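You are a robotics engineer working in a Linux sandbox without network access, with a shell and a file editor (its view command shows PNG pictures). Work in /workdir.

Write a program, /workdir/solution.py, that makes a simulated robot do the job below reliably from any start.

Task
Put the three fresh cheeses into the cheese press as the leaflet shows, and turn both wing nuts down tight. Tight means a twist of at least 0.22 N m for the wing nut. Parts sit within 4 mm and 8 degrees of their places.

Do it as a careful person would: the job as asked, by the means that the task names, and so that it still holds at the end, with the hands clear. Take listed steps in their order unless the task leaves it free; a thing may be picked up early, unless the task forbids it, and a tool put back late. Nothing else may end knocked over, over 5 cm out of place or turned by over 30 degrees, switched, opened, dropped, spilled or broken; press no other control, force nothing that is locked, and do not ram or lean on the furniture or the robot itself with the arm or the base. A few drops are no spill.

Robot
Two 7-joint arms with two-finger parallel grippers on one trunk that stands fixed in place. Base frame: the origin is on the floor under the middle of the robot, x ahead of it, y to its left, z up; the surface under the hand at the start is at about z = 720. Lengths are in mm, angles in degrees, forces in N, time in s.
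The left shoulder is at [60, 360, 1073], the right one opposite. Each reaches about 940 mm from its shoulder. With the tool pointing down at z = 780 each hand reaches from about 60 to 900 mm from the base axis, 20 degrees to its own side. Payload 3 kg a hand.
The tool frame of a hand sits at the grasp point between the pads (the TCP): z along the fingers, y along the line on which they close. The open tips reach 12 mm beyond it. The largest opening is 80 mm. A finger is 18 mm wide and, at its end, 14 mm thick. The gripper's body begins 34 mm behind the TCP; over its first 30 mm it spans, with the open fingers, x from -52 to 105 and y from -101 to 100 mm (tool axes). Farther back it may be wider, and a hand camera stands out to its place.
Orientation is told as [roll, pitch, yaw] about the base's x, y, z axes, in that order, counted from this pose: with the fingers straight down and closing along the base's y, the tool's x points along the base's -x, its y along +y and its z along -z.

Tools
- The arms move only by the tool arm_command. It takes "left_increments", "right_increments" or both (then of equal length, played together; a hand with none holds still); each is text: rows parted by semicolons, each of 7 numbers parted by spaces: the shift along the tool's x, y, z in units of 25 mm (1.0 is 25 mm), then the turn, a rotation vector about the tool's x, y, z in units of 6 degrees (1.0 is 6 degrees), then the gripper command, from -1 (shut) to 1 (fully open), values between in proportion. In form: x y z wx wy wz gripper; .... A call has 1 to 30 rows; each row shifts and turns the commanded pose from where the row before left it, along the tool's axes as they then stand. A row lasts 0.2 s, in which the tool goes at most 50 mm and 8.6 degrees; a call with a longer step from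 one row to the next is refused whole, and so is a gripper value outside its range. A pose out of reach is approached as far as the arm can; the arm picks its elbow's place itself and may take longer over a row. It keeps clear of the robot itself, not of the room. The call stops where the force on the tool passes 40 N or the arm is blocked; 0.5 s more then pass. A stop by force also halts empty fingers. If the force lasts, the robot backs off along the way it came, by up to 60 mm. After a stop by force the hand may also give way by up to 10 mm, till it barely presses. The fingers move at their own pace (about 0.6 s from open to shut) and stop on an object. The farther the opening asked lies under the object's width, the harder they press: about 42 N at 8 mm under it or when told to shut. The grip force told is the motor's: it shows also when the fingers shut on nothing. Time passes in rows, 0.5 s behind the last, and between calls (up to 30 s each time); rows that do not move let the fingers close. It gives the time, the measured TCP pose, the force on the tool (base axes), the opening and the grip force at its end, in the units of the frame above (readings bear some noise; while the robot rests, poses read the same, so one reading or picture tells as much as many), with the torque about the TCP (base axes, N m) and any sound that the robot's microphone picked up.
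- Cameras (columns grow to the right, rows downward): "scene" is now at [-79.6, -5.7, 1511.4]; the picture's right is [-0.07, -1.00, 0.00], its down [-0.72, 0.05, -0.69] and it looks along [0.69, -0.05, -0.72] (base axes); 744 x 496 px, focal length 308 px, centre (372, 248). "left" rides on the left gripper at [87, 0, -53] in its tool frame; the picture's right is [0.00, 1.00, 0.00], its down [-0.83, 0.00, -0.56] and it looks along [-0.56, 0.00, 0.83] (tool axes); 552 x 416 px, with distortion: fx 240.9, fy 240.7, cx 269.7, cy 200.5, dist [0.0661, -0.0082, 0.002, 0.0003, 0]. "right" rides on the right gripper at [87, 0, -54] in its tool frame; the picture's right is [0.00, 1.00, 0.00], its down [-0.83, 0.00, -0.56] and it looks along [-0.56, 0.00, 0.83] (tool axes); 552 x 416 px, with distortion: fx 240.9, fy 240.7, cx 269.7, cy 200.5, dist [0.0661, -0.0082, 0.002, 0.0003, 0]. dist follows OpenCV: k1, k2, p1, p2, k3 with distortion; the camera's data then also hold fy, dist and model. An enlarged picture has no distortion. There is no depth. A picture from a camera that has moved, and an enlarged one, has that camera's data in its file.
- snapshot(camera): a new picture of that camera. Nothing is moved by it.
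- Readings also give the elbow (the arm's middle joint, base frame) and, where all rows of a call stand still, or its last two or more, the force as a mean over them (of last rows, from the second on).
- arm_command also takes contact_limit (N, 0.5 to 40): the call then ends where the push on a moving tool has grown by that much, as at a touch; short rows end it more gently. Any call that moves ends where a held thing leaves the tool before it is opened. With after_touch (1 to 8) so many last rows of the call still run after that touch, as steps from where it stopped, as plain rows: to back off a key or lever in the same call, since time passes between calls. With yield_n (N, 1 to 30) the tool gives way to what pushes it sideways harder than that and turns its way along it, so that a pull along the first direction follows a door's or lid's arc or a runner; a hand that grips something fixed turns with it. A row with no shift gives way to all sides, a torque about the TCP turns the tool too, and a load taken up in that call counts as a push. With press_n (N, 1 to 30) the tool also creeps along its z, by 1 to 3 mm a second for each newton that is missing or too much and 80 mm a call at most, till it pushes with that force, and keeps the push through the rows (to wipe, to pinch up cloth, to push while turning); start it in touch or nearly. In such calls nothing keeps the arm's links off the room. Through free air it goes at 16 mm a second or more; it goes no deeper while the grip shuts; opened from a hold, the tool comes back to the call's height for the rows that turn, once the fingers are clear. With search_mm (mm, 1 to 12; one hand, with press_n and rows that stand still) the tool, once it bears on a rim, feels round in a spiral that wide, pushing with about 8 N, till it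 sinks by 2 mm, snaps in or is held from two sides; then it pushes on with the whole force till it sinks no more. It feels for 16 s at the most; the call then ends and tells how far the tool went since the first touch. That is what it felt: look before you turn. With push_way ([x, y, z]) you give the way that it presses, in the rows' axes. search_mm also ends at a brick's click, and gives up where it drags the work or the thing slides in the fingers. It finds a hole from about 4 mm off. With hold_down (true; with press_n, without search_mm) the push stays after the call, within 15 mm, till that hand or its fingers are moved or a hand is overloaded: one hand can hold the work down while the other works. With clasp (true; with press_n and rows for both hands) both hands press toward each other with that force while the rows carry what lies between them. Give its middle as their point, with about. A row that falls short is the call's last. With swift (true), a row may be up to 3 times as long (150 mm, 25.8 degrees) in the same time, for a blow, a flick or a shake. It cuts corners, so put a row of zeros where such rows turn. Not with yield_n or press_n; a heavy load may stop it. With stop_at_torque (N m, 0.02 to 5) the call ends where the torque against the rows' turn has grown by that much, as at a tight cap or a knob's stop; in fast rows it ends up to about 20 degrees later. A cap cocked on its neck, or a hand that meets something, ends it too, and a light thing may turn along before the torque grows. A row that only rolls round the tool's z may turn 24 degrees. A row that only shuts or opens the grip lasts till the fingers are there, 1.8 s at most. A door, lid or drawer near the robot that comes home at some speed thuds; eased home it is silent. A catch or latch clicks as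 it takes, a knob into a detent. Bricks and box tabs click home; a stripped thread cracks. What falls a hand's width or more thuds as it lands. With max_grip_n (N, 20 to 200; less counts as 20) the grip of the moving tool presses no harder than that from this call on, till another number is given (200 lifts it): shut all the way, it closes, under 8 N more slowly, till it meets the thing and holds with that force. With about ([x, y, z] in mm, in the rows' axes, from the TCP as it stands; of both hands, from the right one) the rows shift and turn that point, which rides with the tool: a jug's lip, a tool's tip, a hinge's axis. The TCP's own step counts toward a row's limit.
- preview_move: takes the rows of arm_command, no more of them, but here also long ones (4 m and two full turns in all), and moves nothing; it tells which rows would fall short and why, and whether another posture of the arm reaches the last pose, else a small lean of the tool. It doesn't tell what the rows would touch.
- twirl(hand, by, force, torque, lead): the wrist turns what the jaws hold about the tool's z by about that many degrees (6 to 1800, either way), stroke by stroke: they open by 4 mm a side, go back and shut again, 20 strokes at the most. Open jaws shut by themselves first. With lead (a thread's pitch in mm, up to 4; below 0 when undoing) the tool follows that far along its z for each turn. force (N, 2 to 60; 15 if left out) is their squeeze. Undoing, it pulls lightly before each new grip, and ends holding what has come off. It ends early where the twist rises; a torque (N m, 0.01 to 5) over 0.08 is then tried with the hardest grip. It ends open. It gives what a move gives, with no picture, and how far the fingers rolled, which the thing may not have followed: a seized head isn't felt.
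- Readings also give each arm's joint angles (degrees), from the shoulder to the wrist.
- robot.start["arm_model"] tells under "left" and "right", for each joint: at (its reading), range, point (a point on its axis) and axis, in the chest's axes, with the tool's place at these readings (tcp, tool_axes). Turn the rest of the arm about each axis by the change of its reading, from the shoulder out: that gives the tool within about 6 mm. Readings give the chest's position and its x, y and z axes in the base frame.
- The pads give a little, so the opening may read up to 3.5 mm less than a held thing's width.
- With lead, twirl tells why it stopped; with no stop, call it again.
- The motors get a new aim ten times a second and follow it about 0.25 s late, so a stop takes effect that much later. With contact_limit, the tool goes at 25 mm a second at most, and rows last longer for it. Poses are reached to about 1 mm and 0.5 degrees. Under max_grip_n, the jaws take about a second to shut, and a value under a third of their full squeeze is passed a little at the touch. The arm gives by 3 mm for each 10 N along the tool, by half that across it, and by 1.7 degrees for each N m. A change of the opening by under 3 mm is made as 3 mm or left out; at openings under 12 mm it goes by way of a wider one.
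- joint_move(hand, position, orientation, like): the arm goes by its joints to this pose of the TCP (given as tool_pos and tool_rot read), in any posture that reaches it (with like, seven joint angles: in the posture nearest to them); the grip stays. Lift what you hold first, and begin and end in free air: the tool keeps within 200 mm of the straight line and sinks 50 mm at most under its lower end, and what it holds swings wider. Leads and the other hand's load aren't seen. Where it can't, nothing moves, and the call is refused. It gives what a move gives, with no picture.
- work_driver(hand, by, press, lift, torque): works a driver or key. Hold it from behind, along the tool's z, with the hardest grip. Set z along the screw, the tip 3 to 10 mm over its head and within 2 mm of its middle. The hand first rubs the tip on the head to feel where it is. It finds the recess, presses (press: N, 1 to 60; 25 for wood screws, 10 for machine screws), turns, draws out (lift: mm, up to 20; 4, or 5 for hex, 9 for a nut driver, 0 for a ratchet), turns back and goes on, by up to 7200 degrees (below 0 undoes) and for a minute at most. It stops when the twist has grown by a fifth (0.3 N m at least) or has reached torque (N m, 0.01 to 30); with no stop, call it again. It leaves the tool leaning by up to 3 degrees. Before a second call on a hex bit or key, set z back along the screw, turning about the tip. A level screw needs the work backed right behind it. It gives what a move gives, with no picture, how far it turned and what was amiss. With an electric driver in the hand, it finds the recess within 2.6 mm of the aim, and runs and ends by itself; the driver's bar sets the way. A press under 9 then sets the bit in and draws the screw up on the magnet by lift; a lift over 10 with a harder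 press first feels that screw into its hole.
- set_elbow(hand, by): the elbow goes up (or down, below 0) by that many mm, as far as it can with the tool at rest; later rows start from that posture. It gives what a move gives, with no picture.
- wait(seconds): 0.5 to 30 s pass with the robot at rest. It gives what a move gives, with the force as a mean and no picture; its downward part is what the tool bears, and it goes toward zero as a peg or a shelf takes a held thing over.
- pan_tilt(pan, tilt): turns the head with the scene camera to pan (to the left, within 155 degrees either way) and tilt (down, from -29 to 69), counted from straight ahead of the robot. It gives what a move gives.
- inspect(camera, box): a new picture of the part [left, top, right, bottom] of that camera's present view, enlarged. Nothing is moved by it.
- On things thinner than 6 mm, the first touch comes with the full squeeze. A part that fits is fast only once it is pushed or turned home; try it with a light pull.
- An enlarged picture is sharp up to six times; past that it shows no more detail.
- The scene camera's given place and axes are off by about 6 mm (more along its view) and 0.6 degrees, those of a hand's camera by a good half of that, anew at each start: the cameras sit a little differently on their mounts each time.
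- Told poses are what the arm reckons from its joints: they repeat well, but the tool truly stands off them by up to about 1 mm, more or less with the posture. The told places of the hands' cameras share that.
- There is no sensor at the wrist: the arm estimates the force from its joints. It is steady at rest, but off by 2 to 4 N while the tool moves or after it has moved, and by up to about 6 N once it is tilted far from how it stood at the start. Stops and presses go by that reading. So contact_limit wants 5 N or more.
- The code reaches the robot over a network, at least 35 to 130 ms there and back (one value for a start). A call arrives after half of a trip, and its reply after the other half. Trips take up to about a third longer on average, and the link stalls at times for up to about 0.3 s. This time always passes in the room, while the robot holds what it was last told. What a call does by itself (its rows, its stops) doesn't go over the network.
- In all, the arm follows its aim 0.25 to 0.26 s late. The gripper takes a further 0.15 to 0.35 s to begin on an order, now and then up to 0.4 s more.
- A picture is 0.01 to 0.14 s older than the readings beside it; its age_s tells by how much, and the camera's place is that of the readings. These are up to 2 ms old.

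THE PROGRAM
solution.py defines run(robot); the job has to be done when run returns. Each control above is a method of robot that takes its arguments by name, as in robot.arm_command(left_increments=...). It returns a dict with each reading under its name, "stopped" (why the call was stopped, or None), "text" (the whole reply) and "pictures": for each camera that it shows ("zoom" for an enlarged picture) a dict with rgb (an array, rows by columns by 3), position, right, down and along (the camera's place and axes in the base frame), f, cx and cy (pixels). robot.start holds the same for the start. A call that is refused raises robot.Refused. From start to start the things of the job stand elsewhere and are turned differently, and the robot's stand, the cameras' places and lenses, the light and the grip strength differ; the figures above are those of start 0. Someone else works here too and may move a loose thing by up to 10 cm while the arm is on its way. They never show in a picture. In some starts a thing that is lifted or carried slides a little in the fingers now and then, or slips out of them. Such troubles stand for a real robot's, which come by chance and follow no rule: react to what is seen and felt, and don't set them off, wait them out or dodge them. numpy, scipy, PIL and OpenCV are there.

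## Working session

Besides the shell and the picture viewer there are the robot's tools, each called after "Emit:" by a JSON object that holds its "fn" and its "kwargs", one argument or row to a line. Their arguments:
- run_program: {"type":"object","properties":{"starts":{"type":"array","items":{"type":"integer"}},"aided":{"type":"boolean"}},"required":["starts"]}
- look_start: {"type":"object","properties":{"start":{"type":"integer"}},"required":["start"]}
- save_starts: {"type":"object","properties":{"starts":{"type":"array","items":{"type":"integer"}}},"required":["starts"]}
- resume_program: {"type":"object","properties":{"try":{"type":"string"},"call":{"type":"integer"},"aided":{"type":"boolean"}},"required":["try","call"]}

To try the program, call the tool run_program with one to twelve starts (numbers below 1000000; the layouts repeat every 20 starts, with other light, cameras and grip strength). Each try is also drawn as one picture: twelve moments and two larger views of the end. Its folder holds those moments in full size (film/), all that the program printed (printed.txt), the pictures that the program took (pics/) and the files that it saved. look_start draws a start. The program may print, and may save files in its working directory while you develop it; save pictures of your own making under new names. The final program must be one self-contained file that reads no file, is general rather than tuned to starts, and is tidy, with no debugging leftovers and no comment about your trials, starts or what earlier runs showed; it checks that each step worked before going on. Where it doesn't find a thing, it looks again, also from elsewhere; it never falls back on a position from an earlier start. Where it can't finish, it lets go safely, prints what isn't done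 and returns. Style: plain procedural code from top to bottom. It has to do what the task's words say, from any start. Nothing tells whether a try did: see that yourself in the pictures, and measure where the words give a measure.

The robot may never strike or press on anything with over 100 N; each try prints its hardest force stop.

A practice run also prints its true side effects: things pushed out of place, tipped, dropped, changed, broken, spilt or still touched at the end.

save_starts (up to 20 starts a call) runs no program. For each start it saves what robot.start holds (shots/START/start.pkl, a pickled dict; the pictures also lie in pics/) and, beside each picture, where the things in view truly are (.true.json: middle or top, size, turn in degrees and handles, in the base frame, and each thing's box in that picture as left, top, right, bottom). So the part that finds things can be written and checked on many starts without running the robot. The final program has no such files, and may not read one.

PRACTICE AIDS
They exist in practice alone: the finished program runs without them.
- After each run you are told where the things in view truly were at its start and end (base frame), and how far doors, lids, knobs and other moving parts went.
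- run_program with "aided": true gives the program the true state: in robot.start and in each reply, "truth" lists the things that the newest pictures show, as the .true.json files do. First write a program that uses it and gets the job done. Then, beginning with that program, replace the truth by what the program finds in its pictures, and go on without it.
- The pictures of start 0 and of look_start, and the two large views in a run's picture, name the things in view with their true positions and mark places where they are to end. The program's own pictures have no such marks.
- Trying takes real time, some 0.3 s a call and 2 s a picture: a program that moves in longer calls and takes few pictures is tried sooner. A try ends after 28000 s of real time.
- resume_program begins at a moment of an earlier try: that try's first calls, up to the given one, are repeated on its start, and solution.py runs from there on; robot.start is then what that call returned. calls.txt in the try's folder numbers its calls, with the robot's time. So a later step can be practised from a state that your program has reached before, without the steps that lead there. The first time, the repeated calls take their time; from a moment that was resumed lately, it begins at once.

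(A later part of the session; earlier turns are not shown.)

```bash
cd /workdir && sed -n 1,520p solution.py
```

```text
"""Fills the cheese press as its leaflet shows and turns both wing nuts down tight.

Poses are 4 x 4 matrices in the base frame; lengths are in mm and angles in degrees.
Every thing is found by fitting the edges of its shape to the cameras' pictures.
"""
from functools import lru_cache, partial
from itertools import product
from types import SimpleNamespace

import cv2
import numpy as np
from numpy.linalg import inv, norm
from scipy.spatial.transform import Rotation

X, Y, Z = np.eye(3)
DOWN = np.diag([-1.0, 1.0, -1.0, 1.0])
HANDS = ("left", "right")
SIDE = {"left": 1, "right": -1}
OTHER = {"left": "right", "right": "left"}

world = SimpleNamespace()


class Trouble(Exception):
    """A step did not work out."""


# ---------------------------------------------------------------- poses

def unit(vector):
    return vector / np.maximum(norm(vector, axis=-1, keepdims=True), 1e-9)


def shift(offset):
    pose = np.eye(4)
    pose[:3, 3] = offset
    return pose


def turn(vector):
    """The rotation about a vector by as many degrees as it is long."""
    pose = np.eye(4)
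    pose[:3, :3] = cv2.Rodrigues(np.radians(vector))[0]
    return pose


def turn_about(point, vector):
    return shift(point) @ turn(vector) @ shift(-point)


def turn_of(pose):
    return Rotation.from_matrix(pose[:3, :3]).as_rotvec(degrees=True)


def turn_between(start, end):
    """The shortest rotation vector that takes one direction to another."""
    (a, b, c), (x, y, z) = start, end
    axis = np.array([b * z - c * y, c * x - a * z, a * y - b * x])
    sine = np.sqrt(axis @ axis)
    return axis * (np.degrees(np.arctan2(sine, start @ end)) / max(sine, 1e-9))


def apply(pose, points):
    return np.asarray(points, float) @ pose[:3, :3].T + pose[:3, 3]


def heading(vector):
    return np.degrees(np.arctan2(vector[1], vector[0]))


def bearing(degrees):
    return turn(degrees * Z)[:3, 0]


def wrap(degrees, period=360):
    return (degrees + period / 2) % period - period / 2


def lean(pose):
    """How far the pose's z axis is off the upright."""
    return np.degrees(np.arctan2(np.hypot(pose[0, 2], pose[1, 2]), pose[2, 2]))


# ---------------------------------------------------------------- shapes
# A shape's origin is the middle of its foot. Its edges are rows of a point and a direction,
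# as seen from an eye; its gap tells how far points lie outside it.

RECESSES = (-78.0, 0.0, 78.0)
RODS = (-128.0, 128.0)
RECESS_FLOOR, BED_TOP, BEAM_SEAT, NUT_SEAT, ROD_TOP = 26.0, 32.0, 112.0, 130.0, 144.0
MOULD_FLOOR = 4.0
SEAT = {"mould": RECESS_FLOOR, "cheese": 30.0, "follower": 70.0}
HEIGHT = {"mould": 62.0, "cheese": 40.0, "follower": 42.0, "beam": 18.0, "nut": 22.0,
          "bed": BED_TOP, "rods": ROD_TOP, "board": 10.0, "leaflet": 265.0}
RADIUS = {"mould": 43.0, "cheese": 33.0, "follower": 34.0, "beam": 150.0, "nut": 24.0,
          "bed": 185.0, "board": 440.0, "leaflet": 270.0}
GIRTH = {"mould": 30.0, "cheese": 25.5, "follower": 26.0, "nut": 9.5}
WING = np.array([(8.6, 2.7), (17, 5), (21, 14), (19, 22), (12.2, 22), (7.2, 11)])
WING_HALF = 1.8
BOARD_BOXES = np.array([[-112, -425, -20, 112, 425, 10], [-100, -415, 0, -10, -161, 12],
                        [-100, -90, 0, -44, -80, 22], [-100, 80, 0, -44, 90, 22],
                        [52, -283, 0, 58, -277, 20], [52, -373, 0, 58, -367, 20]], float).reshape(-1, 2, 3)
FINGER_EDGES = np.array([
    [8.95, 9.45, 9.5, 9.16, 9.45, -5.55], [8.74, 14.51, 8.88, 9.15, 14.43, -6.0],
    [8.71, 8.03, -6.19, -9.17, 8.05, -6.17], [9.44, 7.86, -6.24, 10.22, 17.63, -22.44],
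    [-8.92, 7.95, -6.03, -9.52, 16.2, -21.02], [9.19, 15.61, -6.04, 10.58, 24.0, -20.81],
    [8.54, 2.01, 9.62, 8.68, 12.5, 9.78], [8.74, 1.0, -5.55, 8.73, 7.0, -5.57],
    [-9.01, 2.01, -5.49, -9.07, 7.0, -5.6]]).reshape(-1, 2, 3)
FINGER_BOXES = np.array([[-9, 0, -6, 9, 14, 12], [-10, 4, -14, 10, 20, -6],
                         [-11, 10, -34, 11, 27, -14]], float).reshape(-1, 2, 3)
BODY_BOXES = np.array([[-19, -101, -110, 19, 101, -34], [-52, -17, -81, -19, 17, -44],
                       [75, -15, -83, 109, 15, -50], [19, -8, -100, 80, 8, -68],
                       [-42, -42, -260, 42, 42, -110]], float).reshape(-1, 2, 3)
FOREARM_BOXES = np.array([[-48, 0, -50, 53, 130, 50], [-160, 0, -50, -48, 103, 50]], float).reshape(-1, 2, 3)


def ring(radius, z, y=0.0, spacing=3.5):
    angle = np.linspace(0, 2 * np.pi, max(12, int(2 * np.pi * radius / spacing)), endpoint=False)
    cos, sin, zero = np.cos(angle), np.sin(angle), 0 * angle
    return np.c_[radius * cos, y + radius * sin, z + zero, -sin, cos, zero]


def line(start, end, spacing=3.5):
    start, along = np.array(start, float), np.subtract(end, start)
    count = max(2, int(norm(along) / spacing))
    share = (np.arange(count)[:, None] + 0.8) / (count + 0.6)
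    return np.c_[start + share * along, np.tile(unit(along), (count, 1))]


def flanks(eye, radius, low, high, y=0.0, spacing=3.5):
    """The two outlines of an upright cylinder."""
    sight = eye[:2] - (0, y)
    half = np.arccos(min(1.0, radius / max(norm(sight), 1e-6)))
    feet = [(radius * np.cos(a), y + radius * np.sin(a))
            for a in np.arctan2(sight[1], sight[0]) + np.array([half, -half])]
    return np.vstack([line((*foot, low), (*foot, high), spacing) for foot in feet])


def outline(corners, spacing):
    return np.vstack([line(a, b, spacing) for a, b in zip(corners, np.roll(corners, -1, axis=0))])


def block_edges(half_x, half_y, height, long_spacing, short_spacing):
    corners = np.array([(1, 1, 0), (-1, 1, 0), (-1, -1, 0), (1, -1, 0)]) * (half_x, half_y, 0)
    edges = [line(corners[i - 1] + z * Z, corners[i] + z * Z, short_spacing if i % 2 else long_spacing)
             for i in range(4) for z in (0, height)]
    return np.vstack(edges + [line(corner, corner + height * Z) for corner in corners])


@lru_cache(maxsize=None)
def fixed_edges(kind):
    """The edges of a shape that are the same from every side."""
    if kind == "mould":
        edges = [ring(30, 62), ring(26.6, 62), ring(26.6, MOULD_FLOOR), ring(30, 3)]
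    elif kind == "cheese":
        edges = [ring(22.5, 40), ring(25.5, 36), ring(25.5, 4), ring(22.5, 0)]
    elif kind == "follower":
        edges = [ring(26, 10), ring(26, 3), ring(12, 10), ring(12, 41, spacing=2), ring(11, 42)]
    elif kind == "beam":
        edges = [block_edges(16, 148, 18, 10, 2.5)] + [ring(4.9, z, y, 1.1) for y in RODS for z in (0, 18)]
    elif kind == "rods":
        edges = [ring(radius, z, y, 0.8) for y in RODS for radius, z in ((2.9, ROD_TOP), (4, ROD_TOP - 1.3))]
    elif kind == "bed":
        edges = [block_edges(48, 148, BED_TOP, 4, 4)] + [ring(31, BED_TOP, y) for y in RECESSES]
    elif kind == "nut":
        edges = [ring(radius, z, spacing=2) for radius in (9, 4.3) for z in (0, 11)]
        edges += [outline([(side * x, face * WING_HALF, z) for x, z in WING], 2)
                  for side in (1, -1) for face in (1, -1)]
    elif kind == "board":
        edges = [outline([(112, 425, 10), (-112, 425, 10), (-112, -425, 10), (112, -425, 10)], 8)]
    else:
        foot, up = np.array([-96.0, 0, 0]), np.array([138.0, 0, 265]) / 300
        edges = [line(foot + h * up - 200 * Y, foot + h * up + 200 * Y, 10) for h in (0, 10, 141, 273, 300)]
        edges += [line(foot + y * Y, foot + y * Y + 273 * up, 10) for y in (-210, -100, 0, 100, 210)]
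    return np.vstack(edges)


def shape_edges(kind, eye):
    """The fixed edges of a shape, and the outlines of its round parts."""
    edges = [fixed_edges(kind)]
    if kind == "mould":
        edges += [flanks(eye, 30, 3, 62)]
    elif kind == "cheese":
        edges += [flanks(eye, 25.5, 4, 36)]
    elif kind == "follower":
        edges += [flanks(eye, 12, 10, 41, spacing=2.5), flanks(eye, 26, 3, 10)]
    elif kind == "nut":
        edges += [flanks(eye, 9, 0, 11, spacing=1.5)]
    elif kind == "bed":
        edges += [flanks(eye, 4, BED_TOP + 10, ROD_TOP - 2, y) for y in RODS]
    elif kind == "rods":
        edges += [flanks(eye, 4, ROD_TOP - 40, ROD_TOP - 1.3, y, 2) for y in RODS]
    return np.vstack(edges)


def box_gap(points, low, high):
    x, y, z = (np.maximum(low[i] - points[..., i], points[..., i] - high[i]) for i in range(3))
    outside = np.sqrt(np.maximum(x, 0) ** 2 + np.maximum(y, 0) ** 2 + np.maximum(z, 0) ** 2)
    return outside + np.minimum(np.maximum(np.maximum(x, y), z), 0)


def round_gap(points, heights, radii, y=0.0):
    z = points[..., 2]
    out = np.hypot(points[..., 0], points[..., 1] - y) - np.interp(z, heights, radii)
    up = np.maximum(heights[0] - z, z - heights[-1])
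    return np.hypot(np.maximum(out, 0), np.maximum(up, 0)) + np.minimum(np.maximum(out, up), 0)


def shape_gap(kind, points):
    if kind == "mould":
        return np.maximum(round_gap(points, (0, 3, 62), (28, 30, 30)),
                          -round_gap(points, (MOULD_FLOOR, 99), (26.6, 26.6)))
    if kind == "cheese":
        return round_gap(points, (0, 4, 36, 40), (22.5, 25.5, 25.5, 22.5))
    if kind == "follower":
        return np.minimum(round_gap(points, (0, 3, 10), (24, 26, 26)),
                          round_gap(points, (5, 41, 42), (12, 12, 11)))
    if kind == "board":
        return np.min([box_gap(points, *box) for box in BOARD_BOXES], axis=0)
    half = np.abs(points * (1, 1, 0)) + points * Z
    if kind == "beam":
        return np.maximum(box_gap(half, (-16, -148, 0), (16, 148, 18)),
                          -round_gap(half, (-9, 27), (4.9, 4.9), RODS[1]))
    if kind == "bed":
        gap = box_gap(half, (-48, -148, 0), (48, 148, BED_TOP))
        for y in RECESSES[1:]:
            gap = np.maximum(gap, -round_gap(half, (RECESS_FLOOR, 60), (31, 31), y))
        return np.minimum(gap, shape_gap("rods", points))
    if kind == "rods":
        return round_gap(half, (0, ROD_TOP - 1.3, ROD_TOP), (4, 4, 2.9), RODS[1])
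    if kind == "nut":
        sides = unit(np.roll(WING, -1, axis=0) - WING) @ [[0, -1], [1, 0]]
        wing = (half[..., ::2] @ sides.T - (sides * WING).sum(1)).max(-1)
        hub = np.maximum(round_gap(half, (0, 11), (9, 9)), -round_gap(half, (-9, 20), (4.3, 4.3)))
        return np.minimum(hub, np.maximum(wing, half[..., 1] - WING_HALF))
    face = (points - (-96, 0, 0)) @ unit(np.array([-265.0, 0, 138]))
    return np.maximum(face, box_gap(points, (-96, -210, 0), (96, 210, 265)))


@lru_cache(maxsize=None)
def inner_points(kind):
    """Points spread through the inside of a shape."""
    edges = fixed_edges(kind)[:, :3]
    points = np.random.default_rng(0).uniform(edges.min(0), edges.max(0), (8000, 3))
    if kind == "nut":
        points[::2, 1] /= 9
    return points[shape_gap(kind, points) < -0.7][:150]


def finger_boxes(width):
    boxes = FINGER_BOXES + (0, width / 2, 0)
    return np.concatenate([boxes, np.sort(boxes * (1, -1, 1), axis=1)])


def finger_edges(width):
    return np.vstack([line(*(ends + width / 2 * Y) * (1, side, 1), 1.5)
                      for ends in FINGER_EDGES for side in (1, -1)])


def box_skin(boxes, spacing):
    """Points that cover the faces of boxes."""
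    skins = []
    for low, high in boxes:
        ticks = [np.linspace(a, b, int(np.ceil((b - a) / spacing)) + 1) for a, b in zip(low, high)]
        grid = np.stack(np.meshgrid(*ticks), axis=-1).reshape(-1, 3)
        skins.append(grid[(np.isclose(grid, low) | np.isclose(grid, high)).any(1)])
    return np.vstack(skins)


@lru_cache(maxsize=None)
def hand_skin(width):
    """Points on the fingers, and points on the rest of the hand."""
    fingers = finger_boxes(width)
    tips = fingers[:, 0, 2] >= -6
    return (np.vstack([box_skin(fingers[tips], 4), box_skin(fingers[~tips], 9)]),
            np.vstack([box_skin(BODY_BOXES[:-1], 10), box_skin(BODY_BOXES[-1:], 25)]))


FOREARM_SKIN = box_skin(FOREARM_BOXES, 20)


def make_thing(kind, pose):
    return SimpleNamespace(kind=kind, pose=pose, placed=False, hand=None, grasp=None)


def middle(kind, pose):
    return apply(pose, HEIGHT[kind] / 2 * Z)


def gap_to(thing, points):
    return shape_gap(thing.kind, apply(inv(thing.pose), points))


def things_of(kind, placed=None):
    return [thing for thing in world.things if thing.kind == kind and placed in (None, thing.placed)]


def the(kind):
    return things_of(kind)[0]


def lose(thing, why):
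    """Forgets where a thing is, so that it is looked for anew."""
    world.things = [other for other in world.things if other is not thing]
    world.lost_at = middle(thing.kind, thing.pose)
    raise Trouble(why)


# ---------------------------------------------------------------- arms

SHOULDER = {hand: np.array([60.0, 360.0 * SIDE[hand], 1073.0]) for hand in HANDS}
UPPER_ARM, FOREARM, LONGEST_STRETCH, STEEPEST = 327.0, 393.0, 712.0, 62.0
WRIST_MIDDLE, WRIST_TRAVEL = 45.0, 164.0
RESTING_JOINTS = [-21, -30, 0, 150, 0, 60, -21]


def command(name, **arguments):
    """Calls the robot and keeps its newest readings."""
    try:
        reply = getattr(world.robot, name)(**arguments)
    except world.robot.Refused as refusal:
        raise Trouble(f"the robot refused {name}: {refusal}")
    if "left_tool_pos" in reply:
        world.reading = reply
        for thing in world.things:
            if thing.hand and (squeezing(thing.hand) or reply["stopped"]):
                thing.pose = tool(thing.hand) @ thing.grasp
    return reply


def tool(hand):
    pose = shift(world.reading[hand + "_tool_pos"])
    pose[:3, :3] = Rotation.from_euler("xyz", world.reading[hand + "_tool_rot"], degrees=True).as_matrix()
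    return pose @ DOWN


def opening(hand):
    return world.reading[hand + "_gripper_width"]


def squeezing(hand):
    return world.reading[hand + "_finger_force"] > 0.8 and opening(hand) > 2


def load_of(hand):
    return next((thing for thing in world.things if thing.hand == hand), None)


def nearer_hand(point):
    return min(HANDS, key=lambda hand: norm(point - SHOULDER[hand]))


def attitude(hand, pose):
    """The tool's swing from straight down, its yaw, and the wrist's roll from the middle of its travel."""
    swing = turn_between(-Z, pose[:3, 2])
    easy = heading(pose[:3, 3] - SHOULDER[hand]) - SIDE[hand] * WRIST_MIDDLE
    roll = wrap(heading(-(turn(-swing) @ pose)[:3, 0]) - easy)
    return swing, easy + roll, roll


def wrist(hand, pose):
    """Where the wrist's middle lies for a pose of the tool."""
    back = apply(pose, -207 * Z)
    inward = apply(turn(turn_between(-Z, pose[:3, 2])), unit((SHOULDER[hand] - back) * (1, 1, 0)))
    return back + 88 * inward


def stretch(hand, pose):
    return norm(wrist(hand, pose) - SHOULDER[hand])


def forearm_skin(hand, pose):
    """Points over the table on the end of the forearm, which bulges toward the robot's middle."""
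    reach = wrist(hand, pose) - SHOULDER[hand]
    left = unit(np.cross(Z, reach))
    cosine = (reach @ reach + FOREARM ** 2 - UPPER_ARM ** 2) / (2 * FOREARM * norm(reach))
    along = apply(turn((np.degrees(np.arccos(min(1, cosine))) + 12) * left), unit(reach))
    axis = unit(np.cross(along, pose[:3, 2]))
    axis *= np.sign(axis @ left)
    centre = apply(pose, -207 * Z) + 88 * np.cross(axis, pose[:3, 2])
    points = centre + FOREARM_SKIN @ np.array([along, -SIDE[hand] * axis, np.cross(along, axis)])
    return points[apply(inv(world.middle), points)[:, 0] > -225]


def glide(hand, start, end, step=40.0, angle=8.0):
    """Poses along a straight line, eased at both ends, that keep the wrist within its travel."""
    (swing, yaw, _), (last_swing, last_yaw, _) = attitude(hand, start), attitude(hand, end)
    way = end[:3, 3] - start[:3, 3]
    count = int(np.ceil(max(norm(way) / step, (norm(last_swing - swing) + abs(last_yaw - yaw)) / angle)))
    weights = np.r_[0.5, np.ones(count - 1), 0.5] if count > 2 else np.ones(max(count, 1))
    return [shift(start[:3, 3] + share * way) @ turn(swing + share * (last_swing - swing))
            @ turn((yaw + share * (last_yaw - yaw)) * Z) @ DOWN
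            for share in np.cumsum(weights) / weights.sum()]


def rows_along(hand, poses):
    jaws = world.jaws[hand] / 40 - 1
    steps = [inv(a) @ b for a, b in zip(poses, poses[1:])]
    rows = [(*step[:3, 3] / 25, *turn_of(step) / 6, jaws) for step in steps]
    return {hand + "_increments": ";".join(" ".join(f"{value:.4f}" for value in row) for row in rows)}


def follow(hand, path, **options):
    """Plays a list of poses; returns why the arm stopped early, or None."""
    poses = [tool(hand)] + path
    for first in range(0, len(path), 30):
        stopped = command("arm_command", **rows_along(hand, poses[first:first + 31]), **options)["stopped"]
        if stopped:
            return stopped
    if norm((tool(hand) - poses[-1])[:3, 3]) > 3:
        command("wait", seconds=1)
    return None


def move(hand, goal, step=40.0, **options):
    return follow(hand, glide(hand, tool(hand), goal, step), **options)


def settle(hand, goal, within=0.35):
    """Steps up to a pose until the arm reads as standing on it."""
    for _ in range(4):
        error = inv(tool(hand)) @ goal
        if norm(error[:3, 3]) < within and norm(turn_of(error)) < 0.6 * within:
            break
        move(hand, goal, 10)


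def in_reach(hand, goals):
    """Asks the robot whether the arm can pass through these poses."""
    poses = [tool(hand)]
    for goal in goals:
        poses += glide(hand, poses[-1], goal, 400, 50)
    poses = poses if len(poses) <= 31 else poses[:1] + poses[:0:-2][::-1]
    try:
        return "fall short" not in command("preview_move", **rows_along(hand, poses))["text"]
    except Trouble:
        return False


def set_jaws(hand, width, force=200):
    world.jaws[hand] = width
    command("arm_command", **rows_along(hand, [np.eye(4)] * 4), max_grip_n=force)


# ---------------------------------------------------------------- room for the hand

def gaps_around(points, ignore=()):
    """The least gap from some points to the table and to each thing near them; there is no room under the beam."""
    gaps = [points[:, 2].min() - world.table]
    for thing in world.things:
        if thing.hand is None and not any(thing is other for other in ignore):
            near = norm(points - middle(thing.kind, thing.pose), axis=1) < RADIUS[thing.kind] + 40
            near &= points[:, 2] < world.table + {"board": 50, "leaflet": 305}.get(thing.kind, 200)
            if thing.kind == "beam" and thing.placed:
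                gaps.append(box_gap(apply(inv(thing.pose), points), (-16, -148, -BEAM_SEAT), (16, 148, 18)).min())
            elif near.any():
                gaps.append(gap_to(thing, points[near]).min())
    return np.array(gaps)


def pose_cost(hand, pose, width, ignore=(), finger_room=0.4):
    """How awkward a pose is for a hand: infinite where it is out of reach or would touch something."""
    swing = 180 - lean(pose)
    if swing > STEEPEST:
        return np.inf
    fingers, body = (apply(pose, skin) for skin in hand_skin(round(width)))
    if min(fingers[:, 2].min() - finger_room, body[:, 2].min() - 4) < world.table:
        return np.inf
    roll = attitude(hand, pose)[2]
    spare_reach, spare_roll = LONGEST_STRETCH - stretch(hand, pose), WRIST_TRAVEL - 12 - abs(roll)
    if spare_reach < 0 or spare_roll < 0:
        return np.inf
    body = np.vstack([body, forearm_skin(hand, pose)]) if swing > 5 else body
    finger_gaps, body_gaps = gaps_around(fingers, ignore), gaps_around(body)
    if finger_gaps.min() < finger_room or body_gaps.min() < 4:
        return np.inf
    low = body[body[:, 2] < world.table + 220]
    beyond = np.max(np.abs(apply(inv(world.middle), low)[:, :2] - (-100, 0)) - (230, 560), initial=0)
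    return (np.exp(-finger_gaps / 3).sum() + 4 * np.exp(-body_gaps / 7).sum() + beyond / 40
            + np.exp(-spare_reach / 12) + np.exp(-spare_roll / 20) + abs(roll) / 600 + (swing / 50) ** 2)


def free_room(hand, pose, ignore=()):
    """The least gap between the hand, with what it holds, and the things around."""
    points = list(hand_skin(round(opening(hand))))
    load = load_of(hand)
    if load:
        points.append(apply(load.grasp, fixed_edges(load.kind)[:, :3]))
    return gaps_around(np.vstack([apply(pose, np.vstack(points)), forearm_skin(hand, pose)]), ignore).min()


def route(hand, goal):
    """The corners of the lowest level way to a pose that passes over everything."""
    start = tool(hand)
    wanted = min(14, free_room(hand, start) - 1, free_room(hand, goal) - 1)
    lowest = max(start[2, 3], goal[2, 3], world.table + 105 * (norm((goal - start)[:2, 3]) > 30))
    for height in np.arange(lowest, max(lowest + 1, world.table + 320), 15):
        corners = [shift((height - pose[2, 3]) * Z) @ pose for pose in (start, goal)]
        if all(free_room(hand, pose) >= wanted for pose in glide(hand, *corners, 20, 10)):
            break
    return corners + [goal]


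def height_for(hand, pose, room):
    """The least height at which the hand, turned as in a pose, has this much room."""
    height = world.table + 20
    while height < world.table + 320:
        lacking = room - free_room(hand, shift((height - pose[2, 3]) * Z) @ pose)
        if lacking <= 0:
            break
        height += max(lacking, 4)
    return height


def skim(hand, corners):
    """Poses through some corners, each as low as the things on the way allow."""
    poses = corners[:1] + [pose for leg in zip(corners, corners[1:]) for pose in glide(hand, *leg, 18, 5)]
    steps = np.arange(len(poses))
    rooms = np.minimum(free_room(hand, poses[0]) + 4 * steps, free_room(hand, poses[-1]) + 4 * steps[::-1])
    heights = np.array([height_for(hand, pose, min(room - 1, 14)) for pose, room in zip(poses, rooms)])
```

```bash
cd /workdir && sed -n 520,1020p solution.py
```

```text
    heights = np.array([height_for(hand, pose, min(room - 1, 14)) for pose, room in zip(poses, rooms)])
    heights[[0, -1]] = np.maximum(heights[[0, -1]], (poses[0][2, 3], poses[-1][2, 3]))
    heights = (heights[:, None] - 25 * np.abs(steps[:, None] - steps).clip(1) + 25).max(0)
    return [shift((height - pose[2, 3]) * Z) @ pose for pose, height in zip(poses, heights)]


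def low_route(hand, goal):
    """The corners of a way that carries a load low, straight on or by a lane in front of the press."""
    start = tool(hand)
    ways = [skim(hand, [start, goal])]
    for lane in (-50, -90) if norm((goal - start)[:2, 3]) > 60 else ():
        first, last = (shift(min(0, lane - apply(inv(world.middle), pose[:3, 3])[0]) * world.middle[:3, 0]) @ pose
                       for pose in (start, goal))
        ways += [skim(hand, [start, last, goal]), skim(hand, [start, first, last, goal])]
    return min(ways, key=lambda way: sum((pose[2, 3] - world.table - 20) ** 2 for pose in way)) + [goal]


def check_load(hand):
    load = load_of(hand)
    if load and not squeezing(hand):
        lose(load, f"the {load.kind} has slipped out of the {hand} hand")


def go_towards(hand, goal):
    """Takes the hand through free air towards a pose; returns whether it has arrived."""
    path = [tool(hand)]
    for corner in (low_route if load_of(hand) else route)(hand, goal):
        if not np.allclose(corner, path[-1], atol=1e-3):
            path += glide(hand, path[-1], corner, 34 if load_of(hand) else 40)
    stopped = follow(hand, path[1:])
    check_load(hand)
    if stopped:
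        move(hand, shift(30 * Z) @ tool(hand))
    error = inv(tool(hand)) @ goal
    return norm(error[:3, 3]) < 5 and norm(turn_of(error)) < 3


def travel(hand, goal):
    if not (go_towards(hand, goal) or go_towards(hand, goal)):
        raise Trouble(f"the {hand} hand does not get to its place")


def park(hand):
    """Takes the hand out of the way, and undoes the twist that the arm gathers as it works."""
    goal = shift((430, 500 * SIDE[hand], 1020)) @ DOWN
    if norm((goal - tool(hand))[:3, 3]) > 15:
        if not go_towards(hand, goal):
            go_towards(hand, goal)
        if np.abs(np.subtract(world.reading[hand + "_joint angles"], RESTING_JOINTS)).max() > 20:
            move(hand, shift(max(0, (goal - tool(hand))[2, 3]) * Z) @ tool(hand))
            command("joint_move", hand=hand, position=goal[:3, 3].tolist(), orientation=[0, 0, 0],
                    like=RESTING_JOINTS)


# ---------------------------------------------------------------- pictures

FINE, COARSE = (3, 2.5, 2, 1.5, 1.2, 1, 0.8, 0.8), (8, 6, 5, 4, 3, 3)


def told_pose(picture):
    pose, axes = shift(picture["position"]), [picture[axis] for axis in ("right", "down", "along")]
    pose[:3, :3] = Rotation.from_matrix(np.transpose(axes)).as_matrix()
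    return pose


def carrier(camera):
    """The pose of what a camera is mounted on: a tool, or the base."""
    return tool(camera) if camera in HANDS else np.eye(4)


def make_view(picture, pose):
    """A picture with its camera's pose, made ready for finding edges."""
    light = np.sqrt(picture["rgb"].astype(np.float32) + 2)
    light *= 10 / np.median(light)
    smooth = cv2.GaussianBlur(light, (0, 0), 1.2)
    slopes = [cv2.Sobel(smooth, cv2.CV_32F, *axis, scale=1 / 8) for axis in ((1, 0), (0, 1))]
    return SimpleNamespace(pose=pose, eye=pose[:3, 3], f=picture["f"], rgb=picture["rgb"], light=light, slopes=slopes,
                           centre=np.array([picture["cx"], picture["cy"]]) - 0.5,
                           size=np.array(light.shape[1::-1]), hands=[], maps={})


def picture_of(camera, point, radius):
    """An enlarged picture of what lies within a radius of a point."""
    lens = world.lens[camera]
    pose = carrier(camera) @ world.mount[camera]
    local = apply(inv(pose), point)
    slope = local[:2] / max(local[2], 1)
    square, (k1, k2) = slope @ slope, lens.get("dist", (0, 0))[:2]
    pixel = np.array([lens["cx"], lens["cy"]]) + lens["f"] * slope * (1 + k1 * square + k2 * square ** 2)
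    size = lens["size"]
    half = size * np.clip(lens["f"] * radius * np.sqrt(1 + square) / max(local[2], 1) / size[1], 1 / 14, 0.5)
    pixel = np.clip(pixel, half, size - half)
    box = [int(round(value)) for value in (*pixel - half, *pixel + half)]
    view = make_view(command("inspect", camera=camera, box=box)["pictures"]["zoom"], pose)
    view.camera, view.hands = camera, [(inv(tool(hand)), opening(hand)) for hand in HANDS]
    return view


def project(view, points):
    local = (points - view.eye) @ view.pose[:3, :3]
    return local[..., :2] / np.maximum(local[..., 2:], 1) * view.f + view.centre


def on_level(view, pixel, height):
    """The point at a height that shows at a pixel."""
    sight = view.pose[:3, :3] @ np.append((pixel - view.centre) / view.f, 1)
    return view.eye + sight * (height - view.eye[2]) / sight[2]


def in_picture(view, pixels, margin=3):
    return ((pixels > margin) & (pixels < view.size - margin)).all(-1)


def sample(image, pixels):
    pixels = pixels.astype(np.float32)
    return cv2.remap(image, pixels[..., 0], pixels[..., 1], cv2.INTER_LINEAR, borderMode=cv2.BORDER_REPLICATE)


def facing_edges(kind, pose, view):
    """The edges of a shape that the shape itself does not hide, in its own frame."""
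    eye = apply(inv(pose), view.eye)
    edges = shape_edges(kind, eye)
    steps = np.r_[0.4, 0.8, 1.5:12:1.5, 12:(30 if kind == "nut" else 70):2.5]
    rays = edges[:, None, :3] + unit(eye - edges[:, None, :3]) * steps[:, None]
    return edges[shape_gap(kind, rays).min(1) > -0.1]


def unhidden(points, view, ignore=()):
    """Which points neither a known thing nor a hand hides."""
    rays = points[:, None] + unit(view.eye - points[:, None]) * np.r_[1:30:2, 30:110:4, 110:200:8][:, None]
    short = norm(rays - points[:, None], axis=-1) < norm(view.eye - points, axis=-1)[:, None] - 35
    hidden = np.zeros(rays.shape[:2], bool)
    for thing in world.things:
        if thing.kind != "board" and not any(thing is other for other in ignore):
            near = norm(rays - middle(thing.kind, thing.pose), axis=-1) < RADIUS[thing.kind] + 2
            hidden[near] |= gap_to(thing, rays[near]) < 0.6
    for frame, width in view.hands:
        local = apply(frame, rays)
        near = short & (box_gap(local, (-55, -105, -260), (112, 105, 14)) < 0)
        if near.any():
            boxes = (*finger_boxes(width), *BODY_BOXES)
            hidden[near] |= np.min([box_gap(local[near], *box) for box in boxes], axis=0) < 1
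    return ~hidden.any(1)


def seen_edges(kind, pose, view, ignore=()):
    edges = facing_edges(kind, pose, view)
    edges = edges[in_picture(view, project(view, apply(pose, edges[:, :3])))]
    return edges[unhidden(apply(pose, edges[:, :3]), view, ignore)]


def edge_offsets(view, pixels, normals, span):
    """How many pixels along its normal the best edge lies from each pixel, and how clear it is."""
    steps = np.arange(-span - 1, span + 2.0)
    spots = pixels[:, None] + normals[:, None] * steps[:, None]
    dx, dy = (sample(slope, spots) for slope in view.slopes)
    nx, ny = normals[:, None, None, 0], normals[:, None, None, 1]
    power = np.sqrt(np.maximum(((dx * nx + dy * ny) ** 2 - 2 * (dx * ny - dy * nx) ** 2).sum(-1), 0))
    peaks = (power[:, 1:-1] >= power[:, :-2]) & (power[:, 1:-1] > power[:, 2:])
    merit = peaks * np.sqrt(power[:, 1:-1]) * np.exp(-1.5 * (steps[1:-1] / span) ** 2)
    peak = merit.argmax(1) + 1
    before, top, after = (power[np.arange(len(peak)), peak + i] for i in (-1, 0, 1))
    offsets = steps[peak] + np.clip(0.5 * (before - after) / np.minimum(before - 2 * top + after, -1e-6), -0.5, 0.5)
    return offsets, (merit.max(1) > 0) * (top > 0.05) * top / (top + 0.1)


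def edge_errors(view, pose, edges, span):
    """For each edge point: its miss in mm, how that changes as the point moves, and its weight."""
    points = apply(pose, edges[:, :3])
    pixels = project(view, points)
    along = unit(project(view, points + 0.1 * edges[:, 3:] @ pose[:3, :3].T) - pixels)
    normals = along @ [[0, 1], [-1, 0]]
    rates = np.stack([((project(view, points + 0.1 * axis) - pixels) * normals).sum(1) * 10 for axis in (X, Y, Z)], 1)
    scale = np.maximum(norm(rates, axis=1), 1e-6)
    offsets, weights = edge_offsets(view, pixels, normals, max(2, int(round(span * np.median(scale)))))
    return points, offsets / scale, rates / scale[:, None], weights


def fit_edges(edges_for, pose, pivot, views, spread, spans, axes=np.eye(4)):
    """Moves a pose until its edges lie on those of the pictures.

    spread tells how far the pose may be off: shifts along the axes, then turns about them at the pivot.
    Returns the pose and the share of its edges that the pictures bear out.
    """
    start, change, frame = pose, np.zeros(6), np.kron(np.eye(2), axes[:3, :3])
    stiffness = frame @ np.diag(0.1 / np.square(spread)) @ frame.T
    for index, span in enumerate(spans):
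        if index % 3 == 0:
            edges = [edges_for(pose, view) for view in views]
        parts = [edge_errors(view, pose, seen, span) for view, seen in zip(views, edges) if len(seen) > 5]
        if not parts:
            return start, 0.0
        points, misses, rates, weights = (np.concatenate(part) for part in zip(*parts))
        rates = np.c_[rates, np.radians(np.cross(points - pivot - change[:3], rates))]
        step = np.zeros(6)
        for _ in range(6):
            trust = weights ** 2 / (1 + ((misses - rates @ step) / (span / 4)) ** 2)
            step = np.linalg.solve(rates.T @ (rates * trust[:, None]) + stiffness,
                                   rates.T @ (trust * misses) - stiffness @ change)
        pose = shift(step[:3]) @ turn_about(pivot + change[:3], step[3:]) @ pose
        change += step
    agreed = np.minimum(1.6 * weights, 1) * np.exp(-((misses - rates @ step) / (0.6 * spans[-1])) ** 2)
    return pose, agreed.sum() / (len(agreed) + 10)


def best(fits):
    """Of several (pose, score), the one with the highest score."""
    return max(fits, key=lambda fit: fit[1], default=(np.eye(4), 0.0))


def level(slide_by, turn_by):
    """The spread of a thing that stands level at a known height."""
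    return slide_by, slide_by, 0.001, 0.001, 0.001, turn_by


def refine(kind, pose, views, spread=(4, 4, 4, 10, 10, 10), ignore=(), spans=FINE, axes=np.eye(4)):
    return fit_edges(lambda at, view: seen_edges(kind, at, view, ignore), pose, middle(kind, pose),
                     views, spread, spans, axes)


def edge_maps(view, shrink):
    """Where a shrunk picture has edges, in each of twelve directions, and where it has small brassy patches."""
    if shrink not in view.maps:
        small = cv2.resize(view.light, None, fx=1 / shrink, fy=1 / shrink, interpolation=cv2.INTER_AREA)
        small = cv2.GaussianBlur(small, (0, 0), 0.8)
        dx, dy = (cv2.Sobel(small, cv2.CV_32F, *axis, scale=1 / 8) for axis in ((1, 0), (0, 1)))
        xx, xy, yy = (cv2.GaussianBlur((a * b).sum(-1), (0, 0), 1.0) for a, b in ((dx, dx), (dx, dy), (dy, dy)))
        maps = []
        for angle in np.arange(12) * np.pi / 12:
            across = (xx + yy) / 2 - (xx - yy) / 2 * np.cos(2 * angle) - xy * np.sin(2 * angle)
            power = np.sqrt(np.maximum(across - 5 * (xx + yy - across), 0))
            power = (power / (power + 0.15)).astype(np.float32)
            power = cv2.dilate(power, np.ones((3, 3), np.uint8)) / 2 + power / 2
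            maps.append(power - 0.7 * cv2.GaussianBlur(power, (0, 0), 6))
        warmth = cv2.GaussianBlur(2 * np.log(small[..., 0] / small[..., 2]), (0, 0), 0.8)
        patch = cv2.morphologyEx(warmth, cv2.MORPH_TOPHAT, cv2.getStructuringElement(cv2.MORPH_ELLIPSE, (27, 27)))
        view.maps[shrink] = np.array(maps + [np.minimum(patch / 0.3, 1) * (warmth > 0.65)], np.float32)
    return view.maps[shrink]


def slide(kind, poses, view, reach, grain=1.0):
    """Slides the edges of each pose over the picture; returns (match, pose) with the best first."""
    centre = middle(kind, poses[0])
    scale = view.f / max(apply(inv(view.pose), centre)[2], 1)
    shrink = max(1.0, round(2 * scale * grain) / 2)
    square = centre + reach * np.array([X + Y, X - Y, Y - X, -X - Y])
    half = np.ceil(np.ptp(project(view, square), axis=0) / 2 / shrink).astype(int).clip(1, 150)
    maps = np.pad(edge_maps(view, shrink), ((0, 0), (2 * half[1],) * 2, (2 * half[0],) * 2))
    windows = np.lib.stride_tricks.sliding_window_view(maps, 2 * half[::-1] + 1, axis=(1, 2))

    def response(layers, pixels):
        spots = np.round((pixels + 0.5) / shrink - 0.5).astype(int) + half
        inside = ((spots >= 0) & (spots < windows.shape[2:0:-1])).all(1)
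        return windows[layers[inside], spots[inside, 1], spots[inside, 0]].sum(0) / (len(pixels) + 10)

    matches = []
    for pose in poses:
        edges = facing_edges(kind, pose, view)
        edges = edges[::len(edges) // 90 + 1]
        pixels = project(view, apply(pose, edges[:, :3]))
        along = project(view, apply(pose, edges[:, :3] + 0.1 * edges[:, 3:])) - pixels
        total = response(np.round(np.arctan2(along[:, 1], along[:, 0]) * 12 / np.pi).astype(int) % 12, pixels)
        if kind == "nut":
            pixels = project(view, apply(pose, inner_points(kind)[::2]))
            total = 0.6 * total + 0.35 * response(np.full(len(pixels), 12), pixels)
        peak = np.array(np.unravel_index(total.argmax(), total.shape))[::-1] - half
        centre = middle(kind, pose)
        found = on_level(view, project(view, centre) + peak * shrink, centre[2])
        matches.append((total.max(), shift(found - centre) @ pose))
    return sorted(matches, key=lambda match: -match[0])


def calibrate(hand):
    """Finds how the hand's camera truly sits, from the edges of the fingers."""
    views = []
    for width, spots in ((80, ((50, 34), (-50, 34))), (45, ((0, 48),)), (10, ((0, 30),))):
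        set_jaws(hand, width)
        for y, radius in spots:
            view = picture_of(hand, apply(tool(hand), (0, y, -8)), radius)
            view.pose = world.mount[hand]
            view.eye, view.edges = view.pose[:3, 3], finger_edges(opening(hand))
            views.append(view)

    def edges_for(pose, view):
        return view.edges[in_picture(view, project(view, apply(pose, view.edges[:, :3])))]

    fits = [fit_edges(edges_for, shift(start), views[0].eye, views, (4, 4, 4, 0.25, 0.25, 0.25),
                      (3, 3, 2, 1.5, 1, 0.7, 0.5, 0.5, 0.4))
            for start in (0 * X, *(3 * np.array(corner) for corner in product((1, -1), repeat=3)))]
    world.mount[hand] = inv(best(fits)[0]) @ world.mount[hand]


def look(hand, point, radius, distance, direction=Z):
    """Brings the hand's camera to look at a point from about a direction, and takes the picture."""
    sight = apply(turn(-22 * Y), Z)
    inward = unit((SHOULDER[hand] - point) * (1, 1, 0))
    _, yaw_now, _ = attitude(hand, tool(hand))
    options = []
    for pull, farther in product((0, 0.25, 0.5, 0.9), (0, 50)):
        way = unit(unit(direction) + pull * inward)
        for yaw in range(0, 360, 20):
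            pose = turn(yaw * Z) @ DOWN
            pose = turn(turn_between(apply(pose, sight), -way)) @ pose
            pose = shift(point + (distance + farther) * way) @ pose @ shift(-world.mount[hand][:3, 3])
            swing, yaw, _ = attitude(hand, pose)
            options.append((3 * pull + farther / 50 + abs(yaw - yaw_now) / 300, pose, norm(swing)))
    ranked = []
    for cost, pose, swing in sorted(options, key=lambda option: option[0] + (option[2] / 50) ** 2):
        if len(ranked) < 12:
            cost += pose_cost(hand, pose, opening(hand), finger_room=20)
            ranked += [(cost, pose)] * bool(np.isfinite(cost))
    for _, pose in sorted(ranked, key=lambda option: option[0]):
        if in_reach(hand, route(hand, pose)):
            travel(hand, pose)
            return picture_of(hand, point, radius)
    raise Trouble(f"the {hand} hand finds no place to look from")


def begin(robot):
    """Sets up what is known before anything is seen: the cameras, and roughly where the table is."""
    world.robot, world.reading, world.things = robot, robot.start, []
    world.jaws = {hand: 80.0 for hand in HANDS}
    world.table = 720.0
    world.middle = shift((770, 0, world.table))
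    world.lost_at = world.middle[:3, 3]
    world.lens, world.mount = {}, {}
    for camera in (*HANDS, "scene"):
        picture = command("snapshot", camera=camera)["pictures"][camera]
        world.lens[camera] = dict(picture, rgb=None, size=np.array(picture["rgb"].shape[1::-1]))
        world.mount[camera] = inv(carrier(camera)) @ told_pose(picture)


# ---------------------------------------------------------------- finding things

PARTS = {"mould": 3, "cheese": 3, "follower": 3, "nut": 2}
BLUE_TO_RED = {"mould": (0.84, 1.8), "cheese": (0.62, 1.2), "follower": (0.3, 0.76), "nut": (0.1, 0.56)}


@lru_cache(maxsize=None)
def stances(kind, fallen=False):
    """The ways in which a thing may rest, with its middle over the origin."""
    if kind == "nut":
        usual, rare = ((90, 0), (90, 20), (90, -20), (125, 0), (0, 0)), ((180, 0), (65, 0), (90, 45), (90, -45))
        turns = [turn(yaw * Z) @ turn(tip * X) @ turn(roll * Z)
                 for yaw in range(0, 360, 15) for tip, roll in (rare if fallen else usual)]
    elif kind in ("bed", "board", "leaflet"):
        turns = [turn(yaw * Z) for yaw in np.arange(-20, 21, 2.0)]
    elif kind == "beam":
        turns = [turn(yaw * Z) for yaw in np.arange(-90, 90, 1.5) if fallen == (abs(yaw) > 16)]
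    elif fallen:
        tips = {"mould": (90,), "cheese": (90,), "follower": (115,)}[kind]
        turns = [turn(tip * bearing(yaw)) for tip in tips for yaw in range(0, 360, 15)] + [turn(180 * X)]
    else:
        turns = [np.eye(4)] + [turn(tip * bearing(yaw)) for tip, step in ((11, 45), (21, 30))
                               for yaw in range(0, 360, step)]
    foot = {"bed": 10, "beam": 22, "board": 0, "leaflet": 0, "nut": 3}.get(kind, 6)
    return [shift((foot + HEIGHT[kind] / 2) * Z) @ rotation @ shift(-HEIGHT[kind] / 2 * Z) for rotation in turns]


def right_colour(kind, pose, view):
    """Whether the picture is as blue, relative to red, as the part should be."""
    colours = sample(view.rgb, project(view, apply(pose, inner_points(kind)))[None])[0] + 1.0
    least, most = BLUE_TO_RED.get(kind, (0, np.inf))
    return least < np.median(colours[:, 2] / colours[:, 0]) < most


def scan(kind, poses, view, centre, extent, cell=50.0, grain=1.0, floor=0.0):
    """The best matches of a shape's poses over a stretch of the table, one for each place."""
    matches = []
    for offset in product(*(np.arange(-np.ceil(half / cell - 0.5), half / cell + 0.5) * cell for half in extent)):
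        spot = shift((*centre[:2] + offset, world.table + floor))
        if in_picture(view, project(view, middle(kind, spot @ poses[0])), -10):
            matches += slide(kind, [spot @ pose for pose in poses], view, 0.55 * cell, grain)[:1]
    distinct = []
    for match in sorted(matches, key=lambda match: -match[0]):
        if all(norm(middle(kind, match[1]) - middle(kind, other[1])) > 12 for other in distinct):
            distinct.append(match)
    return distinct


def best_fit(kind, poses, views, reach, spread=(4, 4, 4, 8, 8, 8), ignore=(), tries=4, grain=1.0):
    """Of the poses that match the first view best within reach, the one that all views bear out best."""
    fits = []
    for _, pose in slide(kind, poses, views[0], reach, grain)[:tries]:
        if len(views) > 1:
            pose, _ = refine(kind, pose, views[:1], spread, ignore, (3, 2, 1.5))
        pose, score = refine(kind, pose, views, spread, ignore)
        upturned = kind in ("mould", "follower") and lean(pose) > 135
        fits.append((pose, score * right_colour(kind, pose, views[0]) * (1 - 0.25 * upturned)))
    return best(fits)


def resting_at(kind, point, fallen=False, floor=0.0):
    turns = stances(kind) + stances(kind, True) * fallen
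    return [shift((*point[:2], world.table + floor)) @ stance for stance in turns]


def sightings(kind, views, half, fallen, floor=0.0):
    """Places around the first view's spot where a part of this kind may lie, as (merit, pose)."""
    view, found = views[0], []
    rough = stances(kind)[::5 if kind == "nut" else 1] + stances(kind, True)[::4 if kind == "nut" else 2] * fallen
    for match, pose in scan(kind, rough, view, view.spot, (half, half), floor=floor)[:10]:
        if match > 0.2 and right_colour(kind, pose, view) and not taken(kind, pose):
            pose, score = best_fit(kind, resting_at(kind, middle(kind, pose), fallen, floor), views, 14, tries=3)
            whole = len(seen_edges(kind, pose, view)) / len(facing_edges(kind, pose, view))
            found.append((match + score * np.sqrt(whole), pose))
    return found


def taken(kind, pose):
    """Whether a known part already stands there, or the place lies behind the leaflet's foot."""
    centre = middle(kind, pose)
    rivals = [thing for thing in world.things if thing.kind == kind or thing.kind in PARTS and not thing.placed]
    for rival in rivals:
        if norm(middle(rival.kind, rival.pose) - centre) < 0.6 * (RADIUS[kind] + RADIUS[rival.kind]):
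            return True
    return any(gap_to(leaflet, centre) < 8 for leaflet in things_of("leaflet"))


def search(kind, view, centre, extent, tries=2):
    """The best fit of a long thing anywhere in a stretch of the table."""
    matches = scan(kind, stances(kind), view, np.array(centre), extent, 80, 1.4)[:tries]
    return best(refine(kind, pose, [view], level(10, 3), spans=COARSE) for _, pose in matches)


def overviews(centre):
    """Wide pictures around a point: from the head, then from each hand."""
    for hand in HANDS:
        park(hand)
    yield picture_of("scene", centre, 330)
    for hand in HANDS:
        yield look(hand, centre, 330, 420, np.array([-0.6, 0.3 * SIDE[hand], 1]))
        park(hand)


def bed_views(bed):
    """Two pictures of each half of the bed, by the hand on that side."""
    views = []
    for hand in HANDS:
        side = SIDE[hand]
        park(OTHER[hand])
        views.append(look(hand, apply(bed, (-55, 60 * side, 30)), 130, 300, np.array([-0.3, 0.2 * side, 1])))
        views.append(look(hand, apply(bed, (0, 80 * side, 70)), 95, 260, np.array([-0.7, 0.5 * side, 1])))
    return views


def fit_bed(rough, views, reach):
    ignore = things_of("bed")
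    pose = slide("bed", [rough @ turn(yaw * Z) for yaw in range(-6, 7)], views[0], reach)[0][1]
    return best(refine("bed", pose @ shift((x, y, 0)), views, level(4, 2), ignore)
                for x, y in product((0, -5, 5), repeat=2))


def align(view, rough, bed):
    """Corrects the pose of a wide picture, in which the bed seemed to stand at a rough place."""
    aim = turn_about(view.eye, turn_between(unit(bed[:3, 3] - view.eye), unit(rough[:3, 3] - view.eye)))
    seen, _ = fit_edges(lambda at, view: facing_edges("bed", at, view), aim @ bed, view.eye, [view],
                        (4, 4, 4, 0.6, 0.6, 0.6), COARSE)
    view.pose = bed @ inv(seen) @ view.pose
    view.eye = view.pose[:3, 3]
    if view.camera == "scene":
        world.mount["scene"] = view.pose


def find_press():
    """Finds the bed, the beam, and the board under them."""
    for overview in overviews(np.array([720.0, 0, world.table + 40])):
        rough, score = search("bed", overview, (770, 0), (140, 220))
        if score > 0.35:
            views = bed_views(rough)
            bed, score = fit_bed(rough, views, 40)
            if score > 0.2:
                break
    else:
        raise Trouble("the bed of the press is not in sight")
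    world.things = [make_thing("bed", bed)]
    align(overview, rough, bed)
    beam, _ = search("beam", overview, apply(bed, -120 * X), (100, 100))
    beam, score = best(refine("beam", beam @ shift(y * Y), views[::2], level(4, 2)) for y in range(-12, 13, 4))
    if score < 0.2:
        raise Trouble("the beam is not in sight")
    world.middle = shift((0, 0, world.table - beam[2, 3])) @ beam @ shift(72 * X)
    world.things += [make_thing("beam", beam), make_thing("board", world.middle)]


def find_leaflet():
    """Finds the leaflet behind the press, so that the hands keep clear of it."""
    for overview in overviews(apply(world.middle, (230, -100, 130))):
        pose, score = search("leaflet", overview, apply(world.middle, 320 * X), (120, 360), 3)
        if score > 0.35:
            world.things.append(make_thing("leaflet", pose))
            return
    raise Trouble("the leaflet is not in sight")


def find_bed_again():
    """Measures the bed anew; what sits in it has gone along."""
    bed = the("bed")
    pose, score = fit_bed(bed.pose, bed_views(bed.pose), 30)
    if score < 0.2:
        rough, _ = search("bed", picture_of("scene", bed.pose[:3, 3], 330), bed.pose[:2, 3], (120, 120))
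```

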